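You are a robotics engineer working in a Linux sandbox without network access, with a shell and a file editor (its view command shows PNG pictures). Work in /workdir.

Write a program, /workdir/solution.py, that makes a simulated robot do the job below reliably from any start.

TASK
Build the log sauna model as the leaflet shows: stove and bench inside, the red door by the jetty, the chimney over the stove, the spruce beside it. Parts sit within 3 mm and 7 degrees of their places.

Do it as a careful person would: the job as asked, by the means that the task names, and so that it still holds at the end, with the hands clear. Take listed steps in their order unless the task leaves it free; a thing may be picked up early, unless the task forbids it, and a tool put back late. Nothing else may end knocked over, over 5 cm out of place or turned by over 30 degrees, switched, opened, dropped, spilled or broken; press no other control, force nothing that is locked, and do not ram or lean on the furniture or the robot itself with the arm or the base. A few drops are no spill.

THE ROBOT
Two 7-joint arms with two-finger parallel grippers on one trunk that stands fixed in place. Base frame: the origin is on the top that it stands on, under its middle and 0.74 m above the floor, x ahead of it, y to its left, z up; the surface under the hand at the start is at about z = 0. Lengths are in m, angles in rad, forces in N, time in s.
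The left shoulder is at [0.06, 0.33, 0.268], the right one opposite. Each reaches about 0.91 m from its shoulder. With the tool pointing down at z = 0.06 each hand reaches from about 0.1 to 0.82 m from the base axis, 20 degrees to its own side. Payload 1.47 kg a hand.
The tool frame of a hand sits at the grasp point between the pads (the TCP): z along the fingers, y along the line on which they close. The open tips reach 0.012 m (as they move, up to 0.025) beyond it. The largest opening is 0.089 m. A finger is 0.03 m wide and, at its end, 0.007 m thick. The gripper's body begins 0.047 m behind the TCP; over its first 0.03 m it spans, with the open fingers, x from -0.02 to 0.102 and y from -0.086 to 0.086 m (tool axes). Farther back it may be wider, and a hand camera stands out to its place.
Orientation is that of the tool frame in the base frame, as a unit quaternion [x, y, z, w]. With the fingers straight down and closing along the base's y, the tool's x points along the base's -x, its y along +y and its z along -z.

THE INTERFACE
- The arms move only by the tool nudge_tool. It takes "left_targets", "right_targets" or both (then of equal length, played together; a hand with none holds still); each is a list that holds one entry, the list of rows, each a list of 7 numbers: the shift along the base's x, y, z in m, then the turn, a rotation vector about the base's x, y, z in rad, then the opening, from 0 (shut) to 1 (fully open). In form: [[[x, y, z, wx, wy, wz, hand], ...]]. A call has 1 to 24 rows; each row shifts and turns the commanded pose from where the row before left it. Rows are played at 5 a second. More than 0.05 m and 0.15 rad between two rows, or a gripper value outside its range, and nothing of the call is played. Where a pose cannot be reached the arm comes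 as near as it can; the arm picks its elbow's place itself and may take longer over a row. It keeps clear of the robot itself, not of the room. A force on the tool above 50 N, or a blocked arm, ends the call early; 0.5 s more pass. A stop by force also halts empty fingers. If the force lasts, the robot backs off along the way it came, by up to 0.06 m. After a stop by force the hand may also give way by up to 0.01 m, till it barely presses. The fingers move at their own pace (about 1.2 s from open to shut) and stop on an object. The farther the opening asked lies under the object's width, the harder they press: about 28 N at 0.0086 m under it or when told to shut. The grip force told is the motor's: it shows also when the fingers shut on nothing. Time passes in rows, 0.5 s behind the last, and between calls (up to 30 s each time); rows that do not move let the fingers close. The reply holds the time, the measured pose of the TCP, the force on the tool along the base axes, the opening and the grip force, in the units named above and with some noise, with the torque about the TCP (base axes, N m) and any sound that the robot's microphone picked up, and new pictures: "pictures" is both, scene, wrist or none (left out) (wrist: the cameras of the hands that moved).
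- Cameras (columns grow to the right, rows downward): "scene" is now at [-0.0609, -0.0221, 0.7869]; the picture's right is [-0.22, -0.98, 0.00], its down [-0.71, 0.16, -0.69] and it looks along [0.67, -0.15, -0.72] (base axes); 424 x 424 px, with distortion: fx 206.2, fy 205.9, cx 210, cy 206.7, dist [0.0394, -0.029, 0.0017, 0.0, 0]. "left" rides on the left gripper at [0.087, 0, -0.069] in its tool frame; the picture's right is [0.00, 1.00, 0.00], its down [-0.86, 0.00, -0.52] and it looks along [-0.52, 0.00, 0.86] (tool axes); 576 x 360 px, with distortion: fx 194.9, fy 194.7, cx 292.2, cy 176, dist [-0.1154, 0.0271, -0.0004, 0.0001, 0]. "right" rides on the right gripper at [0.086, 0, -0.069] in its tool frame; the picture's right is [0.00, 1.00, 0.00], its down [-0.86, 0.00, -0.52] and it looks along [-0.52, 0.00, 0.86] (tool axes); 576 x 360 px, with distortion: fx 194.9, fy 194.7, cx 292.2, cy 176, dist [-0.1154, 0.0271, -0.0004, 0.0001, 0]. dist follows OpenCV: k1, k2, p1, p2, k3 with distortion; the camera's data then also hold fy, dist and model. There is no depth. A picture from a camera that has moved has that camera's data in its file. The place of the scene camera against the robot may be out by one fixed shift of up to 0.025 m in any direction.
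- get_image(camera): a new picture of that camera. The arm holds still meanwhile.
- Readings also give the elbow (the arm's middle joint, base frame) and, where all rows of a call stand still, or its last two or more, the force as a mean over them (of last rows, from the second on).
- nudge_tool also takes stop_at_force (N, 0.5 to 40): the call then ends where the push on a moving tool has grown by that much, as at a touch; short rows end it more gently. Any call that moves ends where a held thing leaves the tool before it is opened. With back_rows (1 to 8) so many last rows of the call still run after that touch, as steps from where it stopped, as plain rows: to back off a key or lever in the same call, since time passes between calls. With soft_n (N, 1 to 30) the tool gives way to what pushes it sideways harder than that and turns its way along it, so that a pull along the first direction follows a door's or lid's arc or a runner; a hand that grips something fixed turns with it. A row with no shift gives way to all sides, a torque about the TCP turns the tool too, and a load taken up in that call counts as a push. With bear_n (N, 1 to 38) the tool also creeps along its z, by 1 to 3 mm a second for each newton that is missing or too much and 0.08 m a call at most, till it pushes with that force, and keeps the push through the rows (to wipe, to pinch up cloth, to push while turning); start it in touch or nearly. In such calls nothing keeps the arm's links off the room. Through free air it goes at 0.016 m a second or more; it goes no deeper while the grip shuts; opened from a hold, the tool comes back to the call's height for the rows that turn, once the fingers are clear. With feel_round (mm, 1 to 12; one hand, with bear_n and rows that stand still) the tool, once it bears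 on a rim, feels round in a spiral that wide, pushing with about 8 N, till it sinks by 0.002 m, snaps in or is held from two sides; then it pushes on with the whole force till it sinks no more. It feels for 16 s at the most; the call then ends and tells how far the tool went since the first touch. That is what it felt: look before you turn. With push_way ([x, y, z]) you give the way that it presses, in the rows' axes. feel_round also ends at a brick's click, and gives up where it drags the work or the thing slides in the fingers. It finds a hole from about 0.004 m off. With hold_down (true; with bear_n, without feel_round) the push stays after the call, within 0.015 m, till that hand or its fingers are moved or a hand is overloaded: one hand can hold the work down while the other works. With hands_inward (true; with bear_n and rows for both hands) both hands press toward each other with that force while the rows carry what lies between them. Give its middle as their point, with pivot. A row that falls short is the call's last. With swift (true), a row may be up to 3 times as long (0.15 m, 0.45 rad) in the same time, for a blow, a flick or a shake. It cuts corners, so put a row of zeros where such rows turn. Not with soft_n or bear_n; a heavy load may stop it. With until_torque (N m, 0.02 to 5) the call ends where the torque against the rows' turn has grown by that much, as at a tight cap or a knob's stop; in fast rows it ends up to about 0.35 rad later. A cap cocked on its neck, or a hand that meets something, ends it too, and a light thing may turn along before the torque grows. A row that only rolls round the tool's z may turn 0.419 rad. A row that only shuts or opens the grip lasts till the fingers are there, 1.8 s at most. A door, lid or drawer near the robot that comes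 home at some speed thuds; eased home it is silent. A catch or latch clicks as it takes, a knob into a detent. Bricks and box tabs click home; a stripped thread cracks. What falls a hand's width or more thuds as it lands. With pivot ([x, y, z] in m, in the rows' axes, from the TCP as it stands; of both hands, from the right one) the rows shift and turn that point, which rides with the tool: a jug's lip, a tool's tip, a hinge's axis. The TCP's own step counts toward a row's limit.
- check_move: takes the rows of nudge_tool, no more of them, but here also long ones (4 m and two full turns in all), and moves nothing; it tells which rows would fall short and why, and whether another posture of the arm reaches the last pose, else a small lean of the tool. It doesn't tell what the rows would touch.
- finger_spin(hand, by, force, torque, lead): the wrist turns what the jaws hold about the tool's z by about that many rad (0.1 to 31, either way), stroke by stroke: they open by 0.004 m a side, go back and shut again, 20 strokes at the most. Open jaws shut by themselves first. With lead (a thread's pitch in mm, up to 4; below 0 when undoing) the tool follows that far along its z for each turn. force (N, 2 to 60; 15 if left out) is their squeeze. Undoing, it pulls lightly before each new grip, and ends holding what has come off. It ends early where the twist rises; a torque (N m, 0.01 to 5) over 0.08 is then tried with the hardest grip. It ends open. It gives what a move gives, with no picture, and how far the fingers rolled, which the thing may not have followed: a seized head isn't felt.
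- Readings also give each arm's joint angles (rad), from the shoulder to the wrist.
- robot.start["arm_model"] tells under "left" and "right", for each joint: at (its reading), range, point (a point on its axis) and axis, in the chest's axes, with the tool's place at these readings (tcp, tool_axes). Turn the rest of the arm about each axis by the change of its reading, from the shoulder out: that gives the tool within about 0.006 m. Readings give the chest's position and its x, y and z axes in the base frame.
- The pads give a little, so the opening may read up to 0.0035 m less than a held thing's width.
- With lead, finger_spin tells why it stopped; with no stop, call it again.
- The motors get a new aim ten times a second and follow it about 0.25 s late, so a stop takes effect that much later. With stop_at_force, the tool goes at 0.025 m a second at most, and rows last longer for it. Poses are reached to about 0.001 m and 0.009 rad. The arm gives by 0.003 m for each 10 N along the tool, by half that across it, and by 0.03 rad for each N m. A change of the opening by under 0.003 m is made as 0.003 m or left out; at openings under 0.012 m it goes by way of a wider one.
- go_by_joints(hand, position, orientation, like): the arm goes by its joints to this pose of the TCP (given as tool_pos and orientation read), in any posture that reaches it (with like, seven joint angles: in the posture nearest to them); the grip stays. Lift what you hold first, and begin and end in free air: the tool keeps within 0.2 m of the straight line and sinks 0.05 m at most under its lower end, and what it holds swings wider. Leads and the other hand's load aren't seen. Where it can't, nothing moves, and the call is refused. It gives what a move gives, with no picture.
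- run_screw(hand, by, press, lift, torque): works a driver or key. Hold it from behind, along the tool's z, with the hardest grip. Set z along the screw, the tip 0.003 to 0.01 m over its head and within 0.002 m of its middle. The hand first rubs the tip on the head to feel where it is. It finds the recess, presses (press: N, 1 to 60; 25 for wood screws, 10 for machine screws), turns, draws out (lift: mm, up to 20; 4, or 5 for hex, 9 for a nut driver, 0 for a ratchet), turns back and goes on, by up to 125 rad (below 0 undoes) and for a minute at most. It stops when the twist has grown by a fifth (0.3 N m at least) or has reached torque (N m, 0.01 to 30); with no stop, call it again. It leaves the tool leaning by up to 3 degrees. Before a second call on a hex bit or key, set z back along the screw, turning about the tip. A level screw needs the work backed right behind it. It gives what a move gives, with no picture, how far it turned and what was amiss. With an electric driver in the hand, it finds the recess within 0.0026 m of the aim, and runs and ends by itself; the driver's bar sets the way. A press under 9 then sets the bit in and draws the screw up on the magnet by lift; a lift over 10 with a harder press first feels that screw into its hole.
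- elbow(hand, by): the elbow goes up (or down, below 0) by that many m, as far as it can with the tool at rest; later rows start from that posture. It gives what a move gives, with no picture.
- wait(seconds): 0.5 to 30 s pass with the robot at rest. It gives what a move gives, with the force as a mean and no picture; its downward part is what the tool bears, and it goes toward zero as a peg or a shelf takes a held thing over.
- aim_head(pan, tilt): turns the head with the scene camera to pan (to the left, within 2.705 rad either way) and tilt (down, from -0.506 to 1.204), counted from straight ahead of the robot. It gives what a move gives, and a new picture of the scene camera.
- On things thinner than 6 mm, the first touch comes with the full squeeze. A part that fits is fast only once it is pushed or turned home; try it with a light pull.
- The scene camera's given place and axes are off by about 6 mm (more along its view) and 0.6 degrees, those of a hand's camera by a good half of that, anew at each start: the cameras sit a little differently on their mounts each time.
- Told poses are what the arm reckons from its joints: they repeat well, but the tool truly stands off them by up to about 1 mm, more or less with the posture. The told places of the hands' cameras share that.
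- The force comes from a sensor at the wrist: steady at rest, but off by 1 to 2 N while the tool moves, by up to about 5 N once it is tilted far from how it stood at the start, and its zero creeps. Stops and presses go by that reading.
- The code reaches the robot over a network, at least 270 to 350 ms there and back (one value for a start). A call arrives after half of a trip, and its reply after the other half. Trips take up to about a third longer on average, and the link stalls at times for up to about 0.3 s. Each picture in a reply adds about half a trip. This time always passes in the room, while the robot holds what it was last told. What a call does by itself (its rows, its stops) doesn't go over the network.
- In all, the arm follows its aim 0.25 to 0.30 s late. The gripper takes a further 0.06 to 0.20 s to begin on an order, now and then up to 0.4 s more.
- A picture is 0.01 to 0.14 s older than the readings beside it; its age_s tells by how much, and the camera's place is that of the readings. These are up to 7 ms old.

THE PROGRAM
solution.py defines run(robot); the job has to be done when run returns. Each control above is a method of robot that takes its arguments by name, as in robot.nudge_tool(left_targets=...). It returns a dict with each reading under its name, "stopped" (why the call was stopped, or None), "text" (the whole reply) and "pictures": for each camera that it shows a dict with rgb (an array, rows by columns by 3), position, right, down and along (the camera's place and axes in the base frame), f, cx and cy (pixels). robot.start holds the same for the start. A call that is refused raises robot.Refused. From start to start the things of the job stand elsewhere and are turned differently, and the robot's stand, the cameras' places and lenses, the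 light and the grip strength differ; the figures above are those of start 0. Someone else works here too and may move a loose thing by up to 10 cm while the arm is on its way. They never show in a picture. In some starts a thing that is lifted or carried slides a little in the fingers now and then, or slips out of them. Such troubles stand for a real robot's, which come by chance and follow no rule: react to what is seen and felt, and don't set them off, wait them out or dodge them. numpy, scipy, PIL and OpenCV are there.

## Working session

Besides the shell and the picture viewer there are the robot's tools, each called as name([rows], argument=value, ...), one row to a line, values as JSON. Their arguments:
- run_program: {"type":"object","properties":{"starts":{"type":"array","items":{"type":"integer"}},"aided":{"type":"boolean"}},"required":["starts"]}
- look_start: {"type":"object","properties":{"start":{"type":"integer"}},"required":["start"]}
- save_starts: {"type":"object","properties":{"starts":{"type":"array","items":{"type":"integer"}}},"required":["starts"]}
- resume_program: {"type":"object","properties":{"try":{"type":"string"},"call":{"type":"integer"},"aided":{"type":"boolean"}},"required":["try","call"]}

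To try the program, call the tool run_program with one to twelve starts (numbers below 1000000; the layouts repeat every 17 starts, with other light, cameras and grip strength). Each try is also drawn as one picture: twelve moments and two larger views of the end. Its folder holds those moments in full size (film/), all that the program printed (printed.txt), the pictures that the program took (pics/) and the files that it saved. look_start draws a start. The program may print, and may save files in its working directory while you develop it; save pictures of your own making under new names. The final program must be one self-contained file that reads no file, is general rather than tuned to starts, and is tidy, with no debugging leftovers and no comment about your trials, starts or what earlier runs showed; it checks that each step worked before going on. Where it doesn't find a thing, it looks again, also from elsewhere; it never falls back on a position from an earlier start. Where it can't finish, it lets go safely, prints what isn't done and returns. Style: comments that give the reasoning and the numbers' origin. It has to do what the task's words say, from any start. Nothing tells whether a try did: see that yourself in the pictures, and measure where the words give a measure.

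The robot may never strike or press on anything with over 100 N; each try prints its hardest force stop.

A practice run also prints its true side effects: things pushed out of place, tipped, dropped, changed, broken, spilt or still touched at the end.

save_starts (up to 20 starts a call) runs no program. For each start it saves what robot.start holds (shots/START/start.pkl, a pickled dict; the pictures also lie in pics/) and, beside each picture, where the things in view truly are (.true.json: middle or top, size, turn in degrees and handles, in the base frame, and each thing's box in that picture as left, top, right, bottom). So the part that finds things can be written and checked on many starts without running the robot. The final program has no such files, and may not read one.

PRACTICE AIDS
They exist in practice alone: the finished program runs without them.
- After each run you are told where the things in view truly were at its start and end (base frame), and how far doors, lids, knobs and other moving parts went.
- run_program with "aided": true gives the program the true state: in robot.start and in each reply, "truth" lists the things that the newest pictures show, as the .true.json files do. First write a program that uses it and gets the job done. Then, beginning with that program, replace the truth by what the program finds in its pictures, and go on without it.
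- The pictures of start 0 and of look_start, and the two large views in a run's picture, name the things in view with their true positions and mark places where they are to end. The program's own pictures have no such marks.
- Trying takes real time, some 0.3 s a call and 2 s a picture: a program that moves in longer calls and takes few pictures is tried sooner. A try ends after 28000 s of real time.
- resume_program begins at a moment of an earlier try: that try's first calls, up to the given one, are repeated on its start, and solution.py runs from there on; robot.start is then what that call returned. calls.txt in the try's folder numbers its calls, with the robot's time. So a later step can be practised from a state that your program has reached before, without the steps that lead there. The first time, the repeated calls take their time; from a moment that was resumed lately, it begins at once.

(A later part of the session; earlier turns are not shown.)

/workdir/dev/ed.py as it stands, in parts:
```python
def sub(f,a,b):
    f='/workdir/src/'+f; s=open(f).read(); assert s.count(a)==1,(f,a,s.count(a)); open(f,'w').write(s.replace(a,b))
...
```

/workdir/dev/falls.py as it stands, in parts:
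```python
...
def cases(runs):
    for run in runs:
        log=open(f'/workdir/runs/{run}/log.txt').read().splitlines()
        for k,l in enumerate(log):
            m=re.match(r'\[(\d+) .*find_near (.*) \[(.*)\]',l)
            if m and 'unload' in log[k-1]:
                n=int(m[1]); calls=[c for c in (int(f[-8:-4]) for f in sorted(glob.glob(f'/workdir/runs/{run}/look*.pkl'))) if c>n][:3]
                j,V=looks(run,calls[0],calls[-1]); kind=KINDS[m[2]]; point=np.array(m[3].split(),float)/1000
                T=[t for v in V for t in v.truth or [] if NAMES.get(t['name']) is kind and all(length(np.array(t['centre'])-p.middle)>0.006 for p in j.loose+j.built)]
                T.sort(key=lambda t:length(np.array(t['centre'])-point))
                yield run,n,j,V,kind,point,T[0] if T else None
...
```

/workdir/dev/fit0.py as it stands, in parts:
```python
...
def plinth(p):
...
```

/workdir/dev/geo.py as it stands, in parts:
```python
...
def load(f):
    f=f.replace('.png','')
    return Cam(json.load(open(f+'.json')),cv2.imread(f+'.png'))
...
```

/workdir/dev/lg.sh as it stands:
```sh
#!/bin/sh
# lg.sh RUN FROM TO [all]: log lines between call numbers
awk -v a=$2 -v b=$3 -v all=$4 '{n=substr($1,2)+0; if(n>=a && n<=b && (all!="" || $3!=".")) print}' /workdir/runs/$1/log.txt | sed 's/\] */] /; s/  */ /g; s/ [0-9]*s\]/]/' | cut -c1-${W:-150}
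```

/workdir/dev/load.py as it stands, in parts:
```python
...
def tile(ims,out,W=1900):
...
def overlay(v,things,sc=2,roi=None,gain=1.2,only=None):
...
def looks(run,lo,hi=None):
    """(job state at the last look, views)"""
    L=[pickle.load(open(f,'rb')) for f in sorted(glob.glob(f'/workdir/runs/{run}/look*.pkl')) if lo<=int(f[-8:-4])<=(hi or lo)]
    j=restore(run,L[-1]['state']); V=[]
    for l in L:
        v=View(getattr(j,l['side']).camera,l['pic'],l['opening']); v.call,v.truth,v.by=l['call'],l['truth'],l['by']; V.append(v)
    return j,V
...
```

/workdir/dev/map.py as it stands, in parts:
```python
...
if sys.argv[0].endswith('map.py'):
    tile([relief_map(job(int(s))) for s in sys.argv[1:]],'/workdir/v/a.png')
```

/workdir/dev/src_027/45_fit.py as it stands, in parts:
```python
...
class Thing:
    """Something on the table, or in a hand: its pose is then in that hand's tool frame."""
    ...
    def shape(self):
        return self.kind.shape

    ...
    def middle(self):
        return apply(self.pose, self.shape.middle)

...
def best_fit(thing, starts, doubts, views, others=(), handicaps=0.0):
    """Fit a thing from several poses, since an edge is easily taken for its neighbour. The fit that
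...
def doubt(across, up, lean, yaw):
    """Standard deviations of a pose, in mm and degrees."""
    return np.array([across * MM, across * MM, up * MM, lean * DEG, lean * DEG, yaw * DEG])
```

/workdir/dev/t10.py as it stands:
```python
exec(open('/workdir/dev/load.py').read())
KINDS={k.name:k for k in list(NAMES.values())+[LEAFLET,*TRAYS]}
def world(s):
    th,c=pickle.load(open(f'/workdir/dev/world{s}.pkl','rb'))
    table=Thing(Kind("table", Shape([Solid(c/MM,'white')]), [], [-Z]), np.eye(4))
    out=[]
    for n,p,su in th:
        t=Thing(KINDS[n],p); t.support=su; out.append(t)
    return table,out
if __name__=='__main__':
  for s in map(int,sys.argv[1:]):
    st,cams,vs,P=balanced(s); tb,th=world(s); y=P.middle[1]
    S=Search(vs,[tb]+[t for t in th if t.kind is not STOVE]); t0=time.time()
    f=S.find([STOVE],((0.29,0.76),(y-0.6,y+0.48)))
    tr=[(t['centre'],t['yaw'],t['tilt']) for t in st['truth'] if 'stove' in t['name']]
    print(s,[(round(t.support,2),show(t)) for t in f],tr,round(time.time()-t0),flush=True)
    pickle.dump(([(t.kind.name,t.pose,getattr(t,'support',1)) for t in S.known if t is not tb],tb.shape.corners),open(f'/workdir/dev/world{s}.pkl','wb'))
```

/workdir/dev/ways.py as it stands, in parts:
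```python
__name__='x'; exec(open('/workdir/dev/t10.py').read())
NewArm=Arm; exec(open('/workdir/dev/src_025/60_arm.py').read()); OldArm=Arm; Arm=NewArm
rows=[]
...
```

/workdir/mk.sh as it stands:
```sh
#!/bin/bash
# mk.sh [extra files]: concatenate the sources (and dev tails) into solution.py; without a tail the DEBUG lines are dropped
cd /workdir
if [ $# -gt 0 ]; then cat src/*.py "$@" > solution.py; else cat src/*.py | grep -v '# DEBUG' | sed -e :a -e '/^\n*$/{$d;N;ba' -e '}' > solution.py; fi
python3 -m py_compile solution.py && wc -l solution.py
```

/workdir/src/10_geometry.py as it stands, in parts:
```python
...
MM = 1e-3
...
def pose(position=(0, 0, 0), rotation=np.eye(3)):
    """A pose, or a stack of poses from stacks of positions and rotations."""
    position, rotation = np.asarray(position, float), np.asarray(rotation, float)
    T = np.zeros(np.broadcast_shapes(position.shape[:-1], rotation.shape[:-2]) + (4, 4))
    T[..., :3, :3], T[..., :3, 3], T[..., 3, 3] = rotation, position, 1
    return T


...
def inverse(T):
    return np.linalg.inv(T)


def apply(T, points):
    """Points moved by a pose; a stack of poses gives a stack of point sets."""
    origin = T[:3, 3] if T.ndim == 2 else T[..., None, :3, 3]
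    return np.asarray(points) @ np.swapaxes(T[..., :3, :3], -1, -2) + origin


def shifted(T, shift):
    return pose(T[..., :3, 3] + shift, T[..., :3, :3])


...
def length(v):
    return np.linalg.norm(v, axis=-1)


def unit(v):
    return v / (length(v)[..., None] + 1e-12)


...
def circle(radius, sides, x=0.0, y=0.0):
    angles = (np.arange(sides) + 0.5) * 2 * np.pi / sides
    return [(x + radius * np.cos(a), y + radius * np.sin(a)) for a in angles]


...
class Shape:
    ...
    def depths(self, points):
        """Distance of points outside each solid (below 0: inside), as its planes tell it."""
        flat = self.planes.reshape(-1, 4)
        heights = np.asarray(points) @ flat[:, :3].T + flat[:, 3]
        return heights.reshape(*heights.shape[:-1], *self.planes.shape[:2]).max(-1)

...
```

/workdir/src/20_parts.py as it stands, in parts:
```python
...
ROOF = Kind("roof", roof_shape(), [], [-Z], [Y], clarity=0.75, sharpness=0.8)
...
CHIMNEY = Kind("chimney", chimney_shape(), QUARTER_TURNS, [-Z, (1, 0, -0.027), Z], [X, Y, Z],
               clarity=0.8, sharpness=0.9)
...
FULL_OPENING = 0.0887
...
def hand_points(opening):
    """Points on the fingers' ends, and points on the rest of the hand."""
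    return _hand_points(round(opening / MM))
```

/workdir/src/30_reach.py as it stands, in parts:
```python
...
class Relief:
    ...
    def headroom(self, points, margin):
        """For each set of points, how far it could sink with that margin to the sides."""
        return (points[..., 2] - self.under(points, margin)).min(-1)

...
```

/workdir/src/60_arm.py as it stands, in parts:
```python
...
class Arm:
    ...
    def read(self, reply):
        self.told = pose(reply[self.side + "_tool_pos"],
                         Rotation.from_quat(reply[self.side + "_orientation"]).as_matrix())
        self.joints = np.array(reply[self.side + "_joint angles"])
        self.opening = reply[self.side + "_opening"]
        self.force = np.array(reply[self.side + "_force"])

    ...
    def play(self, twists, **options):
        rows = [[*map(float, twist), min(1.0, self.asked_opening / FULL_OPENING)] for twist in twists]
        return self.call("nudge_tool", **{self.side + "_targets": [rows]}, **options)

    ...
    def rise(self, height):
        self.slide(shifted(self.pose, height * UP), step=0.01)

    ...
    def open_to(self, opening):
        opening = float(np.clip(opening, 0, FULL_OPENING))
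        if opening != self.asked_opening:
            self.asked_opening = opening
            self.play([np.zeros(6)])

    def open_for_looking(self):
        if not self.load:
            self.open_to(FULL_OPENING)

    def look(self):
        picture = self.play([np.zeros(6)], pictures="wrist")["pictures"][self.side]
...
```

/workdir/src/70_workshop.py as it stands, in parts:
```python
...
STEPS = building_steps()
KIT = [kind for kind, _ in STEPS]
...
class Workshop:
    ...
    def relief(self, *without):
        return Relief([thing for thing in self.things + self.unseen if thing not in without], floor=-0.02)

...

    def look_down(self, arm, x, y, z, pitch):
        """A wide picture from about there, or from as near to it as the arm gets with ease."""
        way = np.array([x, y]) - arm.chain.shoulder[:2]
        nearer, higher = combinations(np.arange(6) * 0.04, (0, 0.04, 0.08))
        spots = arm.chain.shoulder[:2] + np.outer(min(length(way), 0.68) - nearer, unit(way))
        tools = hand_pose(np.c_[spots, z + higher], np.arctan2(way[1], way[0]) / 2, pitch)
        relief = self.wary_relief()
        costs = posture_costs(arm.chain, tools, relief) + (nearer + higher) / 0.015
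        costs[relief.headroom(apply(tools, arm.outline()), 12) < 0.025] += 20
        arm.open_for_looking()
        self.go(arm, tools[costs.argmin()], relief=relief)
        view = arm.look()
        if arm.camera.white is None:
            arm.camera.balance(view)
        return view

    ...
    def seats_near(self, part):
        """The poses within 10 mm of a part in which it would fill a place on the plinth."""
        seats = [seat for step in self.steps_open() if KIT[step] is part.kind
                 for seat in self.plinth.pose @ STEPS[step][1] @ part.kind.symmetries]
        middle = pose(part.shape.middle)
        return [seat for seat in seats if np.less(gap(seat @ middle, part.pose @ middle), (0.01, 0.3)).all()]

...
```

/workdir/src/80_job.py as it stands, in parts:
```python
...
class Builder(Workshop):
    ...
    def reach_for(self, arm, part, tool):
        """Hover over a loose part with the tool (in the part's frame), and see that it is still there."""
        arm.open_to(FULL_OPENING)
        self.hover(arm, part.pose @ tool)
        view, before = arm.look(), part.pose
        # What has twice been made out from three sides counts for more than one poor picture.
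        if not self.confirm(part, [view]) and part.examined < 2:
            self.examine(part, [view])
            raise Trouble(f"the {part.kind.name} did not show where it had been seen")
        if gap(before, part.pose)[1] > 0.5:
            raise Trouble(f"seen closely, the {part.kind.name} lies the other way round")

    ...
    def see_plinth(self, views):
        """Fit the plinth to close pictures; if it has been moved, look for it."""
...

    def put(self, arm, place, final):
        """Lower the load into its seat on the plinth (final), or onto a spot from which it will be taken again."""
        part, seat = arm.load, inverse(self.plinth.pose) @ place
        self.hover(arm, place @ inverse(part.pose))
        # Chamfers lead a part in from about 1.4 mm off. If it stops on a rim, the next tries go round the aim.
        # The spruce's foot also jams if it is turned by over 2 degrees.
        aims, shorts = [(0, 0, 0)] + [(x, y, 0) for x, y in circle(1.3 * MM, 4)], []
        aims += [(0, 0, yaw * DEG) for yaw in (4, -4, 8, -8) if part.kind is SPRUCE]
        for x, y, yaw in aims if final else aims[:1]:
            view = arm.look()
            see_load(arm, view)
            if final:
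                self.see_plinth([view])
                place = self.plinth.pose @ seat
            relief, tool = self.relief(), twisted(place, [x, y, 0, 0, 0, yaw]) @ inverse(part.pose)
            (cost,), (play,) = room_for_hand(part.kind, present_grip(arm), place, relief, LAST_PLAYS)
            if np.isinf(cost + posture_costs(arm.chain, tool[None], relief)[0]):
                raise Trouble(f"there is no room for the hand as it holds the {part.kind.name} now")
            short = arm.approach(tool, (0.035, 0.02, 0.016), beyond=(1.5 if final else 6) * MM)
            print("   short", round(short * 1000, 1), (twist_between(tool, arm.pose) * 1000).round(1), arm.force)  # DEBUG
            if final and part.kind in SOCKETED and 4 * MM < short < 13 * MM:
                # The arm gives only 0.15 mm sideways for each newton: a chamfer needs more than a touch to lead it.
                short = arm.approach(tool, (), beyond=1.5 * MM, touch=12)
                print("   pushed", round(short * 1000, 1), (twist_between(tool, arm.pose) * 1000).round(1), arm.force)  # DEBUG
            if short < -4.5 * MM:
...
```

```bash
cd /workdir && export OMP_NUM_THREADS=1 && W=130 dev/lg.sh 028_start68 634 646 all; cat > dev/t9b.py <<'EOF'
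__name__='x'; exec(open('/workdir/dev/t10.py').read())
ON=inverse(STEPS[14][1])@STEPS[15][1]
_p=print
def fitroof(j,v,skip=None):
    roof=[p for p in j.built if p.kind is ROOF][0]; others=[t for t in j.things]+[x.load for x in j.arms if x.load]
    ag=best_fit(roof,shifted(roof.pose,np.array([(0,0,0)]+[(*p,0) for p in circle(2*MM,4)])),doubt(1.5,.3,.3,1),[v],others,[0]+[.03]*4)
    return ag,roof.pose@ON
for f in sorted(glob.glob('/workdir/runs/02[0-8]*/log.txt')):
    run=f.split('/')[-2]; L=open(f).read().splitlines(); on=False; puts=[]
    for l in L:
        if '== step' in l: on='== step 15' in l
        if on and '   plinth ' in l: cur=int(l.split()[0][1:])
        if on and '   short ' in l and 'log' not in l and 'cur' in globals() and int(l.split()[0][1:])-cur<7: puts.append([cur,float(l.split()[3])])
        if on and ' let go ' in l and puts:
            n=int(l.split()[0][1:]); j,V=looks(run,puts[0][0]); v=V[0]
            print=lambda *a:None
            j.see_plinth([v]); print=_p
            ag,c=fitroof(j,v); nom=j.plinth.pose@STEPS[15][1]; d=(inverse(nom)@c)[:2,3]*1000
            j2,V2=looks(run,n); ch=[p for p in j2.loose if p.kind is CHIMNEY][0]
            if ch.middle[2]>0.1:
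                a=best_fit(ch,[ch.pose,*j2.seats_near(ch)],doubt(1.5,.5,1,2),V2,j2.things); ag2,c2=fitroof(j2,V2[0]); b=(inverse(c2)@ch.pose)[:2,3]*1000
            else: ag2,b=0,np.zeros(2)
            print(run,[p[1] for p in puts],'roof',round(ag,2),'collar-nominal',d.round(1),' after: chim in collar',b.round(1),round(ag2,2),flush=True); puts=[]
EOF
python dev/t9b.py
```

```text
[634] . r follow/travel t1465 [459.3 -30.7 187.7] o27.9 [-0.4 2.1 0. ] 
[635] . r follow/travel t1467 [447.7 -50.4 196.9] o27.9 [-0.4 2.3 0.4] 
[636] . r play/slide t1470 [449.1 -51.1 135.7] o27.9 [-0.6 2. 0. ] 
[637] . r play/look t1471 [449. -51. 135.8] o27.9 [-0.7 2.1 0. ] 
[637] foot 0.89 0.76 0.64 3.7
[637] load 0.93 [ 0. -0. -0.1 0.5 9.8 -0.3] 27.9
[637] plinth 0.87 [-0. 0.1 -0. -0. 0. 0.3]
[638] . r play/slide t1475 [449.1 -50.7 88.9] o27.9 [-0.9 2.1 0.3] 
[639] . r play/slide t1477 [449.3 -49.9 73.3] o27.9 [-0.8 2.2 0.4] 
[640] . r play/slide t1478 [448. -50.7 69.3] o27.9 [-0.7 2. 0.4] 
[641] . r play/slide t1481 [448.7 -51. 53.3] o27.9 [-1.4 1.4 3.5] 
[641] short -0.2 [ 0.2 -0.6 -0.2 -0.8 -2.9 0.4] [-1.4 1.4 3.5]
[642] . r play/open_to t1482 [448.8 -51.1 52.3] o34.7 [-0.7 2.1 0.5] 
[643] . r play/slide t1484 [449. -50.8 97.1] o34.7 [-0.9 2.2 0. ] 
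[644] . r play/open_to t1486 [449. -50.8 96.9] o88.7 [-0.7 2.2 -0.1] 
[645] . r play/look t1487 [449. -50.7 96.9] o88.7 [-0.9 2.2 -0.1] 
[645] let go 0.81 [-0.2 0.4 -0.1 11.1 7.1 -2.6]
[645] way r [ 0.9 0.38 0.05 2.08 -0.92 1.13 -0.76] [ 0.4 -0.09 0. 2.19 -0. 1.05 0.4 ]
[646] . r play/slide t1490 [448.4 -50.8 215.2] o88.7 [-0.5 2.1 0.3] 
020_start35 [11.4, 11.8, 0.7] roof 0.86 collar-nominal [-1.5  0.3]  after: chim in collar [ 0.2 -0.9] 0.86
020_start43 [1.7] roof 0.83 collar-nominal [0.  0.3]  after: chim in collar [-0.4  0.1] 0.83
020_start46 [0.9] roof 0.86 collar-nominal [-0.1 -1. ]  after: chim in collar [0.4 1. ] 0.81
021_start34 [0.7] roof 0.89 collar-nominal [ 0.3 -0.5]  after: chim in collar [0.2 0.7] 0.92
021_start36 [10.0, 10.1, 12.1, 12.6, 11.9, 0.7] roof 0.91 collar-nominal [0.2 0.9]  after: chim in collar [ 0.3 -0.6] 0.88
021_start37 [1.2] roof 0.91 collar-nominal [ 0.7 -0.1]  after: chim in collar [ 0.  -0.5] 0.93
021_start38 [0.8] roof 0.98 collar-nominal [ 0.1 -1. ]  after: chim in collar [-0.4  0.5] 0.96
021_start40 [0.6] roof 0.92 collar-nominal [-0.4  0.7]  after: chim in collar [ 0.4 -0. ] 0.96
021_start41 [0.9] roof 0.89 collar-nominal [-0.  -0.4]  after: chim in collar [ 0.6 -0.3] 0.94
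024_start42 [0.8] roof 0.88 collar-nominal [-0.8  0.1]  after: chim in collar [ 0.2 -0.5] 0.89
024_start44 [0.5] roof 0.78 collar-nominal [0.1 0.3]  after: chim in collar [-0.2 -0.1] 0.83
024_start45 [0.4] roof 0.85 collar-nominal [0.1 0.5]  after: chim in collar [-0.3 -0.6] 0.88
024_start47 [0.8] roof 0.8 collar-nominal [-0.4 -0.3]  after: chim in collar [0.3 0.6] 0.84
024_start49 [10.9] roof 0.91 collar-nominal [0.2 0.4]  after: chim in collar [-0.4 -0.2] 0.92
025_start44 [-0.1] roof 0.78 collar-nominal [-0.5  0.3]  after: chim in collar [-0.  -0.1] 0.83
025_start48 [0.3] roof 0.85 collar-nominal [0.7 0.1]  after: chim in collar [-0.1 -0.2] 0.89
025_start56 [0.5] roof 0.8 collar-nominal [ 0.4 -0.2]  after: chim in collar [-0.1  0.6] 0.83
025_start59 [0.1] roof 0.88 collar-nominal [-0.4  0.3]  after: chim in collar [0.2 0.1] 0.84
025_start66 [0.6] roof 0.89 collar-nominal [ 0.1 -0.9]  after: chim in collar [-0.2  0.7] 0.92
027_start55 [0.9] roof 0.91 collar-nominal [ 0.4 -0.1]  after: chim in collar [-0.1  0.1] 0.94
027_start67 [11.3] roof 0.88 collar-nominal [ 0.1 -1.1]  after: chim in collar [ 0.4 -0.4] 0.89
028_start60 [12.3, 12.8, 13.4, 12.7, 12.4, 10.2] roof 0.86 collar-nominal [-0.3 -0.3]  after: chim in collar [-0.2  0.2] 0.9
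028_start61 [11.4, 11.5, 10.6] roof 0.92 collar-nominal [ 0.7 -0.3]  after: chim in collar [ 0.6 -0.2] 0.94
028_start62 [12.0, 11.7, 11.3] roof 0.83 collar-nominal [0.  0.4]  after: chim in collar [-0.1 -0.9] 0.84
028_start65 [10.4] roof 0.85 collar-nominal [ 0.8 -0.4]  after: chim in collar [-0.4 -0.2] 0.82
028_start68 [2.1] roof 0.92 collar-nominal [ 1.2 -0.4]  after: chim in collar [-0.2  0.3] 0.96
028_start68 [12.5, 12.2, 12.2, 10.7, 11.3] roof 0.89 collar-nominal [-1.9  1.9]  after: chim in collar [0. 0.] 0
028_start68 [0.6] roof 0.91 collar-nominal [ 0.1 -0.2]  after: chim in collar [-0.4  0.2] 0.94
```

```bash
cd /workdir && export OMP_NUM_THREADS=1 && for r in 028_start61 028_start62; do awk '/== step 15/{f=1} /== step 16/{f=0} f' runs/$r/log.txt | grep -v "      \. \|      way" | cut -c1-150; done; cat > dev/t9.py <<'EOF'
__name__='x'; exec(open('/workdir/dev/t10.py').read())
import re
ims=[]
for run in ('028_start61','028_start62'):
    L=open(f'/workdir/runs/{run}/log.txt').read(); L=L[L.index('== step 15'):L.index('== step 16')]
    ns=[int(l.split()[0][1:]) for l in L.splitlines() if '   plinth ' in l or ' let go ' in l]
    for n in ns:
        j,V=looks(run,n); v=V[-1]
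        print(n,[(t['name'].split()[-1],np.round(np.array(t['centre'][:3])*1000,1).tolist(),t['yaw']) for t in v.truth if any(k in t['name'] for k in('roof','chim','plinth'))], (j.plinth.pose[:2,3]*1000).round(1), v.tool[:2,0].round(2))
        if n==ns[0] or n==ns[-1]:
            ld=[a.load for a in j.arms if a.load]
            ims.append(overlay(v,[p for p in j.built if p.kind is ROOF]+ld+[p for p in j.loose if p.kind is CHIMNEY],6,(235,130,345,250)))
tile(ims,'/workdir/v/a.png',1400)
EOF
python dev/t9.py
```

```text
[477 1252s]  == step 15 chimney 0
[477 1254s]    take right chimney [396, -266, 30] yaw 43 tilt 0 s0.71 cost 3.7 final True handover False slant [0, 0] grip [ 0. -0. 59.] w 20
[479 1258s]    confirm True chimney [396, -267, 29] yaw 43 tilt 0 s0.80 [-0.6 -0.7 -0.8  0.5 -0.4  5.1] 0
[486 1268s]    load 1.0 [ 0.  -0.2 -0.1  4.7 -0.7 -2.9] 19.9
[489 1275s]    load 1.0 [ 0.1 -0.1 -0.1  4.2 -0.1 -1.7] 19.9
[489 1275s]    plinth 0.96 [ 0.1 -0.  -0.  -0.  -0.   1.7]
[493 1286s]    short 11.4 [-0.1 -0.2 11.4  4.  -2.3  2.3] [ 0.1  0.1 -0.5]
[494 1291s]    pushed 11.3 [ 1.1 -0.2 11.3 -4.6 -0.   2.3] [-0.4  0.2  0.2]
[496 1295s]    load 1.0 [ 0.5  0.  -0.3  1.9  5.6  0.2] 19.9
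[496 1296s]    plinth 0.99 [ 0.2 -0.4  0.   0.   0.  -0.8]
[500 1303s]    short 11.5 [ 0.1  0.3 11.5 -1.8  2.3  3.1] [-0.1  0.3 -0.2]
[501 1308s]    pushed 11.8 [ 0.9  0.2 11.8  0.1 -4.7  3. ] [ 0.1  0.3 -0.5]
[503 1311s]    load 1.0 [-0.2  0.2 -0.1 -1.9 -2.   2.4] 19.9
[503 1312s]    plinth 0.99 [-0.  -0.   0.   0.   0.   0.4]
[507 1320s]    short 10.6 [ 1.1 -0.1 10.6 -5.8  1.4  0.2] [-0.1  0.1 -0.5]
[508 1324s]    pushed 0.5 [-0.9 -0.3  0.5  1.7 -5.2  0.2] [0.5 0.1 2.1]
[512 1330s]    let go 0.99 [-0.5  0.1 -0.5 -5.3  3.7 -4.1]
[586 1625s]  == step 15 chimney 0
[586 1627s]    take right chimney [406, 39, 30] yaw 0 tilt 0 s0.71 cost 3.4 final True handover False slant [0, 0] grip [-0.  0. 59.] w 20
[589 1632s]    confirm True chimney [407, 39, 29] yaw -0 tilt 0 s0.82 [  0.4  -0.6  -0.7   0.1   0.4 -10.6] 0
[596 1642s]    load 0.98 [-0.1  0.2 -0.3  4.7  2.7  0.3] 20.0
[600 1650s]    load 1.0 [ 0.4  0.  -0.2  1.7  3.9 -0. ] 20.0
[600 1651s]    plinth 0.99 [ 0.9 -1.  -0.   0.  -0.   1.1]
[604 1658s]    short 12.0 [ 0.8  0.2 12.  -5.4  2.4 -0.4] [-0.4  0.9  0.1]
[605 1662s]    pushed 11.6 [ 0.8  0.5 11.6 -1.4 -2.2 -0.5] [-0.3  0.8 -0.1]
[607 1666s]    load 0.9 [-0.1  0.  -0.1 -0.   7.1  0.4] 20.0
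[607 1666s]    plinth 0.98 [ 0.1  0.3 -0.  -0.  -0.  -2.8]
[611 1673s]    short 11.7 [ 0.7 -0.5 11.7  1.2  4.6  1.4] [-0.3  0.8 -0.2]
[612 1677s]    pushed 11.5 [ 0.7 -0.3 11.5 -0.4  3.3 -1.4] [-0.5  0.2  0.1]
[614 1681s]    load 1.0 [ 0.1  0.   0.  -0.6  3.3  0.6] 20.0
[614 1681s]    plinth 0.99 [-0.   0.1 -0.  -0.  -0.   1.4]
[618 1689s]    short 11.3 [ 0.7 -0.4 11.3  2.   1.   0.5] [0.1 0.7 0.2]
[619 1696s]    pushed 0.8 [-0.   0.5  0.8 -0.8  1.2  0.5] [-1.6  0.   3. ]
[623 1702s]    let go 0.92 [-0.3  0.2 -0.6 -2.5 -6.2 -7. ]
489 [('plinth', [575.0, -485.0, 15.0], -172.0), ('roof', [599.0, -499.0, 101.0], -172.0)] [ 575.4 -483.8] [ 0.13 -0.99]
496 [('plinth', [575.0, -485.0, 15.0], -172.0), ('roof', [600.0, -500.0, 101.0], -172.0)] [ 575.6 -483.8] [ 0.13 -0.99]
503 [('plinth', [575.0, -485.0, 15.0], -172.0), ('roof', [601.0, -500.0, 101.0], -172.0)] [ 575.7 -484.2] [ 0.13 -0.99]
512 [('plinth', [575.0, -485.0, 15.0], -172.0), ('roof', [599.0, -499.0, 101.0], -173.0)] [ 575.7 -484.2] [ 0.13 -0.99]
600 [('plinth', [594.0, -145.0, 15.0], 172.0), ('roof', [614.0, -167.0, 101.0], 172.0)] [ 595.  -146.7] [-0.14 -0.99]
607 [('plinth', [594.0, -145.0, 15.0], 172.0), ('roof', [614.0, -167.0, 101.0], 172.0)] [ 595.9 -147.7] [-0.14 -0.99]
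614 [('plinth', [594.0, -145.0, 15.0], 172.0), ('roof', [614.0, -167.0, 101.0], 172.0)] [ 596.  -147.4] [-0.14 -0.99]
623 [('plinth', [594.0, -145.0, 15.0], 172.0), ('roof', [612.0, -166.0, 101.0], 172.0)] [ 595.9 -147.3] [-0.14 -0.99]
```

View /workdir/v/a.png

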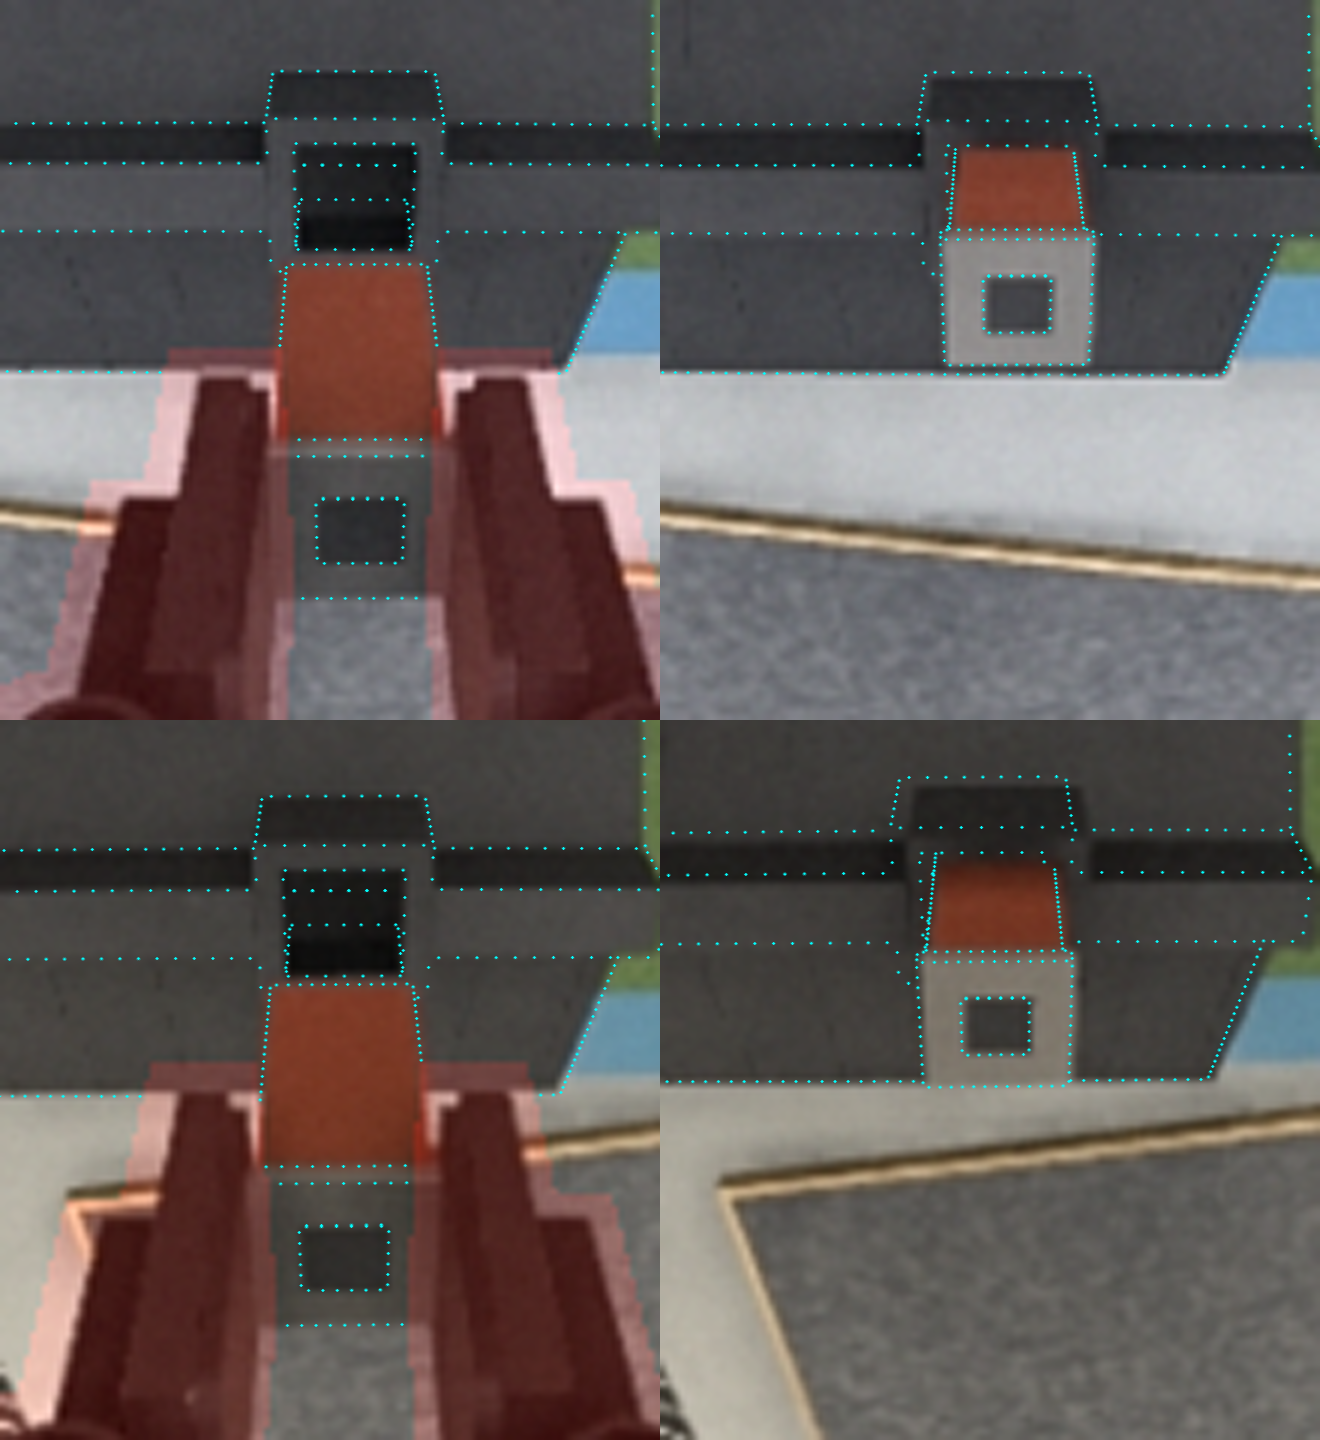

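```bash
cd /workdir && export OMP_NUM_THREADS=1 && cat > dev/t9.py <<'EOF'
__name__='x'; exec(open('/workdir/dev/t10.py').read())
for n in (637,645):
    j,V=looks('028_start68',n); print(n,[(t['name'].split()[-1],t['centre'],t['yaw']) for t in V[0].truth if 'roof' in t['name']])
for f in sorted(glob.glob('/workdir/runs/02[4-8]*/log.txt')):
    run=f.split('/')[-2]; out=[]
    for l in open(f):
        if ' let go ' not in l: continue
        n=int(l.split()[0][1:]); L=pickle.load(open(f'/workdir/runs/{run}/look{n:04d}.pkl','rb')); j,V=looks(run,n); tool=V[0].tool
        pts=apply(tool,np.vstack([p for o in (0.045,0.065,FULL_OPENING) for p in hand_points(o)]))
        near=[t for t in j.things if length(t.middle-tool[:3,3])<0.2+t.shape.radius and t.kind.name!='table']
        d=[(t.shape.depths(apply(inverse(t.pose),pts[::2])).min(),t.kind.name) for t in near]
        if min(d)[0]<0.012: out.append((n,j.loose[-1].kind.name,round(min(d)[0]*1000,1),min(d)[1]))
    print(run,out,flush=True)
EOF
timeout 560 python dev/t9.py
```

```text
637 [('roof', [0.468, -0.18, 0.101], 86.0)]
645 [('roof', [0.466, -0.182, 0.101], 88.0)]
024_start42 [(523, 'spruce', np.float64(7.3), 'roof')]
024_start44 [(574, 'spruce', np.float64(5.9), 'roof')]
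024_start45 [(516, 'spruce', np.float64(5.7), 'roof')]
024_start47 []
024_start48 []
024_start49 []
025_start44 [(516, 'spruce', np.float64(7.8), 'roof')]
025_start48 [(567, 'spruce', np.float64(10.8), 'roof')]
025_start50 []
025_start56 [(566, 'spruce', np.float64(-0.0), 'roof')]
025_start59 [(506, 'spruce', np.float64(8.9), 'roof')]
025_start66 [(653, 'spruce', np.float64(8.9), 'roof')]
026_start51 []
027_start51 []
027_start52 []
027_start54 []
027_start55 []
027_start57 []
027_start67 []
028_start60 []
028_start61 [(535, 'spruce', np.float64(5.5), 'roof')]
028_start62 []
028_start64 []
028_start65 [(806, 'chimney', np.float64(11.5), 'chimney')]
028_start68 [(645, 'spruce', np.float64(-1.1), 'roof')]
```

```bash
cd /workdir && export OMP_NUM_THREADS=1 && cat > /tmp/e.py <<'EOF'
exec(open('/workdir/dev/ed.py').read())
sub('60_arm.py','''    def open_for_looking(self):
        if not self.load:
            self.open_to(FULL_OPENING)

''','')
sub('70_workshop.py','''    def look_down(self, arm, x, y, z, pitch):''','''    def open_wide(self, arm):
        """Open an empty hand for a free view, after rising as far as the fingers need to swing out."""
        if not arm.load and arm.asked_opening < FULL_OPENING:
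            room = self.relief().headroom(apply(arm.pose, np.vstack(hand_points(FULL_OPENING))), 6)
            if room < 5 * MM:
                arm.rise(8 * MM - room)
            arm.open_to(FULL_OPENING)

    def look_down(self, arm, x, y, z, pitch):''')
s=open('/workdir/src/70_workshop.py').read(); assert s.count('arm.open_for_looking()')==2
open('/workdir/src/70_workshop.py','w').write(s.replace('arm.open_for_looking()','self.open_wide(arm)'))
s=open('/workdir/src/80_job.py').read(); assert s.count('arm.open_to(FULL_OPENING)')==2
open('/workdir/src/80_job.py','w').write(s.replace('arm.open_to(FULL_OPENING)','self.open_wide(arm)'))
sub('80_job.py','''    def put(self, arm, place, final):''','''    def toward_collar(self, place, view, chimney):
        """The chimney's place, moved toward where the collar shows: the roof has over a millimetre of play. The fit is
        good to about 0.6 mm. The chimney follows by 1.5 mm at most, and draws the roof along for the rest."""
        others = [thing for thing in self.things if thing.kind is not ROOF] + [chimney]
        roof = Thing(ROOF, self.plinth.pose @ STEPS[KIT.index(ROOF)][1])
        collar = apply(inverse(roof.pose), place[:3, 3])
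        starts = shifted(roof.pose, np.array([(0, 0, 0)] + [(*p, 0) for p in circle(2 * MM, 4)]))
        agreed = best_fit(roof, starts, doubt(1.5, 0.5, 0.3, 1), [view], others, handicaps=[0] + [0.03] * 4)
        off = (apply(roof.pose, collar) - place[:3, 3]) * [1, 1, 0]
        print("   collar", round(agreed, 2), (off * 1000).round(1))  # DEBUG
        return shifted(place, unit(off) * np.clip(length(off) - 0.6 * MM, 0, 1.5 * MM)) if agreed > 0.7 else place

    def put(self, arm, place, final):''')
sub('80_job.py','''                place = self.plinth.pose @ seat
''','''                place = self.plinth.pose @ seat
                if part.kind is CHIMNEY:
                    place = self.toward_collar(place, view, part)
''')
sub('80_job.py','''        # Chamfers lead a part in from about 1.4 mm off.''','''        # Chamfers lead a part in from about a millimetre off.''')
EOF
python /tmp/e.py && ./mk.sh dev/tail.py && cat > dev/t9.py <<'EOF'
__name__='x'; exec(open('/workdir/dev/t10.py').read())
for run,n in (('028_start68',668),('028_start68',726),('028_start61',489),('028_start61',503),('028_start62',600),('028_start60',704)):
    j,V=looks(run,n); j.see_plinth(V); place=j.plinth.pose@STEPS[15][1]
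    ld=[a.load for a in j.arms if a.load][0]
    print(run,n,((j.toward_collar(place,V[0],ld)-place)[:3,3]*1000).round(1))
for run,n in (('028_start68',645),('025_start56',566),('028_start61',535),('028_start61',512),('028_start60',658)):
    j,V=looks(run,n); print(run,n,round(1000*j.relief().headroom(apply(V[0].tool,np.vstack(hand_points(FULL_OPENING))),6)))
EOF
python dev/t9.py; grep -n "open_for_looking" -r src dev/tail.py
```

```text
2660 solution.py
   plinth 0.98 [ 0.2 -0.1 -0.  -0.   0.   2.1]
   collar 0.89 [-2.  -1.7  0. ]
028_start68 668 [-1.1 -1.   0. ]
   plinth 0.97 [ 0.2 -0.2  0.   0.  -0.  -2.5]
   collar 0.91 [ 0.2  0.1 -0. ]
028_start68 726 [0. 0. 0.]
   plinth 0.96 [ 0.1 -0.  -0.  -0.  -0.   1.7]
   collar 0.92 [-0.7  0.2  0. ]
028_start61 489 [-0.1  0.   0. ]
   plinth 0.99 [-0.  -0.   0.   0.   0.   0.4]
   collar 0.91 [1.1 0.4 0. ]
028_start61 503 [0.6 0.2 0. ]
   plinth 0.99 [ 0.9 -1.  -0.   0.  -0.   1.1]
   collar 0.84 [-0.1 -0.4  0. ]
028_start62 600 [0. 0. 0.]
   plinth 0.98 [-0.5 -0.2 -0.  -0.   0.   2.3]
   collar 0.89 [ 0.8 -0.2 -0. ]
028_start60 704 [ 0.3 -0.1  0. ]
028_start68 645 -3
025_start56 566 -13
028_start61 535 2
028_start61 512 78
028_start60 658 78
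```

```bash
cd /workdir && cat mk.sh && ./mk.sh && awk 'length>120' solution.py; grep -n DEBUG solution.py; wc solution.py; python -c "import ast;ast.parse(open('solution.py').read())"; python -m pyflakes solution.py 2>&1 | head
```

```text
#!/bin/bash
# mk.sh [extra files]: concatenate the sources (and dev tails) into solution.py; without a tail the DEBUG lines are dropped
cd /workdir
if [ $# -gt 0 ]; then cat src/*.py "$@" > solution.py; else cat src/*.py | grep -v '# DEBUG' | sed -e :a -e '/^\n*$/{$d;N;ba' -e '}' > solution.py; fi
python3 -m py_compile solution.py && wc -l solution.py
2560 solution.py
  2560  17507 140433 solution.py
python3.13: No module named pyflakes
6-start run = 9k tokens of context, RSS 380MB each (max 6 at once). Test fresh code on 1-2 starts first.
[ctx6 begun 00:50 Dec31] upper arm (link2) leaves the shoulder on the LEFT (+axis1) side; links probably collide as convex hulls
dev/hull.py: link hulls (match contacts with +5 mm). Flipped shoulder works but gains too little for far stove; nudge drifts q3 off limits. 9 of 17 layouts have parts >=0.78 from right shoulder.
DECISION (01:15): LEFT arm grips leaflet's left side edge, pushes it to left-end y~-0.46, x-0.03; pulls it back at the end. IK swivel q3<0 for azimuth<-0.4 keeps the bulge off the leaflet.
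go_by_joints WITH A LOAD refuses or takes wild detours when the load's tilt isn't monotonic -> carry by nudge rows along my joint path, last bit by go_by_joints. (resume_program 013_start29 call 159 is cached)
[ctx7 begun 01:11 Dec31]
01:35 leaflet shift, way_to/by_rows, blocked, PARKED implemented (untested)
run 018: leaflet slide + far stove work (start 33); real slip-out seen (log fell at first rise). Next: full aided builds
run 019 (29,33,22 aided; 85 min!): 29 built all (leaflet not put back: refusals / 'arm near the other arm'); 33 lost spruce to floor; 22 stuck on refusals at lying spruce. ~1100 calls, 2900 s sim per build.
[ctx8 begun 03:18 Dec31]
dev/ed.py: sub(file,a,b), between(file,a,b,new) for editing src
04:00 done: legs travel, room_to_robot, distrust, leaflet grip (camera down, flipped wrist), see_load/see_foot/see_plinth via best_fit, seats_near, text order, exception guard (dev prints BUG), MOST_SEARCHES
```

```bash
cd /workdir && rm -rf dev/src_029 && cp -r src dev/src_029 && tail -30 solution.py && grep -n "truth\|open(\|pickle\|import " solution.py
```

```text
                    self.inspect()
                    inspected = True
            except Exception as trouble:    # a sum that fails on odd pictures is met like any other trouble
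                print(f"Trying again, since {trouble}.")
                troubles[step] += 1
                # So much trouble means that things are not where they are thought to be.
                self.surveyed &= troubles[step] % 5 > 0
        return self.steps_left()

    def withdraw(self):
        """Set down whatever is still held, put the leaflet back and take the hands clear."""
        for self.troubles in range(5):
            try:
                for arm in self.arms:
                    if arm.load:
                        self.unload(arm)
                if self.way_back is not None and self.troubles < 2:
                    self.put_leaflet_back()
                for arm in self.arms:
                    arm.park(self.relief())
                return
            except Exception as trouble:
                print(f"Trying again, since {trouble}.")


def run(robot):
    builder = Builder(robot)
    undone = builder.build()
    builder.withdraw()
    print("Not in place: " + ", ".join(KIT[step].name for step in undone) if undone else "The sauna is built.")
11:import functools
12:import itertools
13:from types import SimpleNamespace
15:import cv2
16:import numpy as np
17:from scipy.ndimage import minimum_filter
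18:from scipy.optimize import linprog
19:from scipy.spatial import ConvexHull
20:from scipy.spatial.transform import Rotation
2048:    def steps_open(self):
2053:        seats = [seat for step in self.steps_open() if KIT[step] is part.kind
2440:        for step, part in itertools.product(self.steps_open(), self.loose):
2441:            if step in self.steps_open() and self.seated(part, step):
2445:        return self.steps_open()
```

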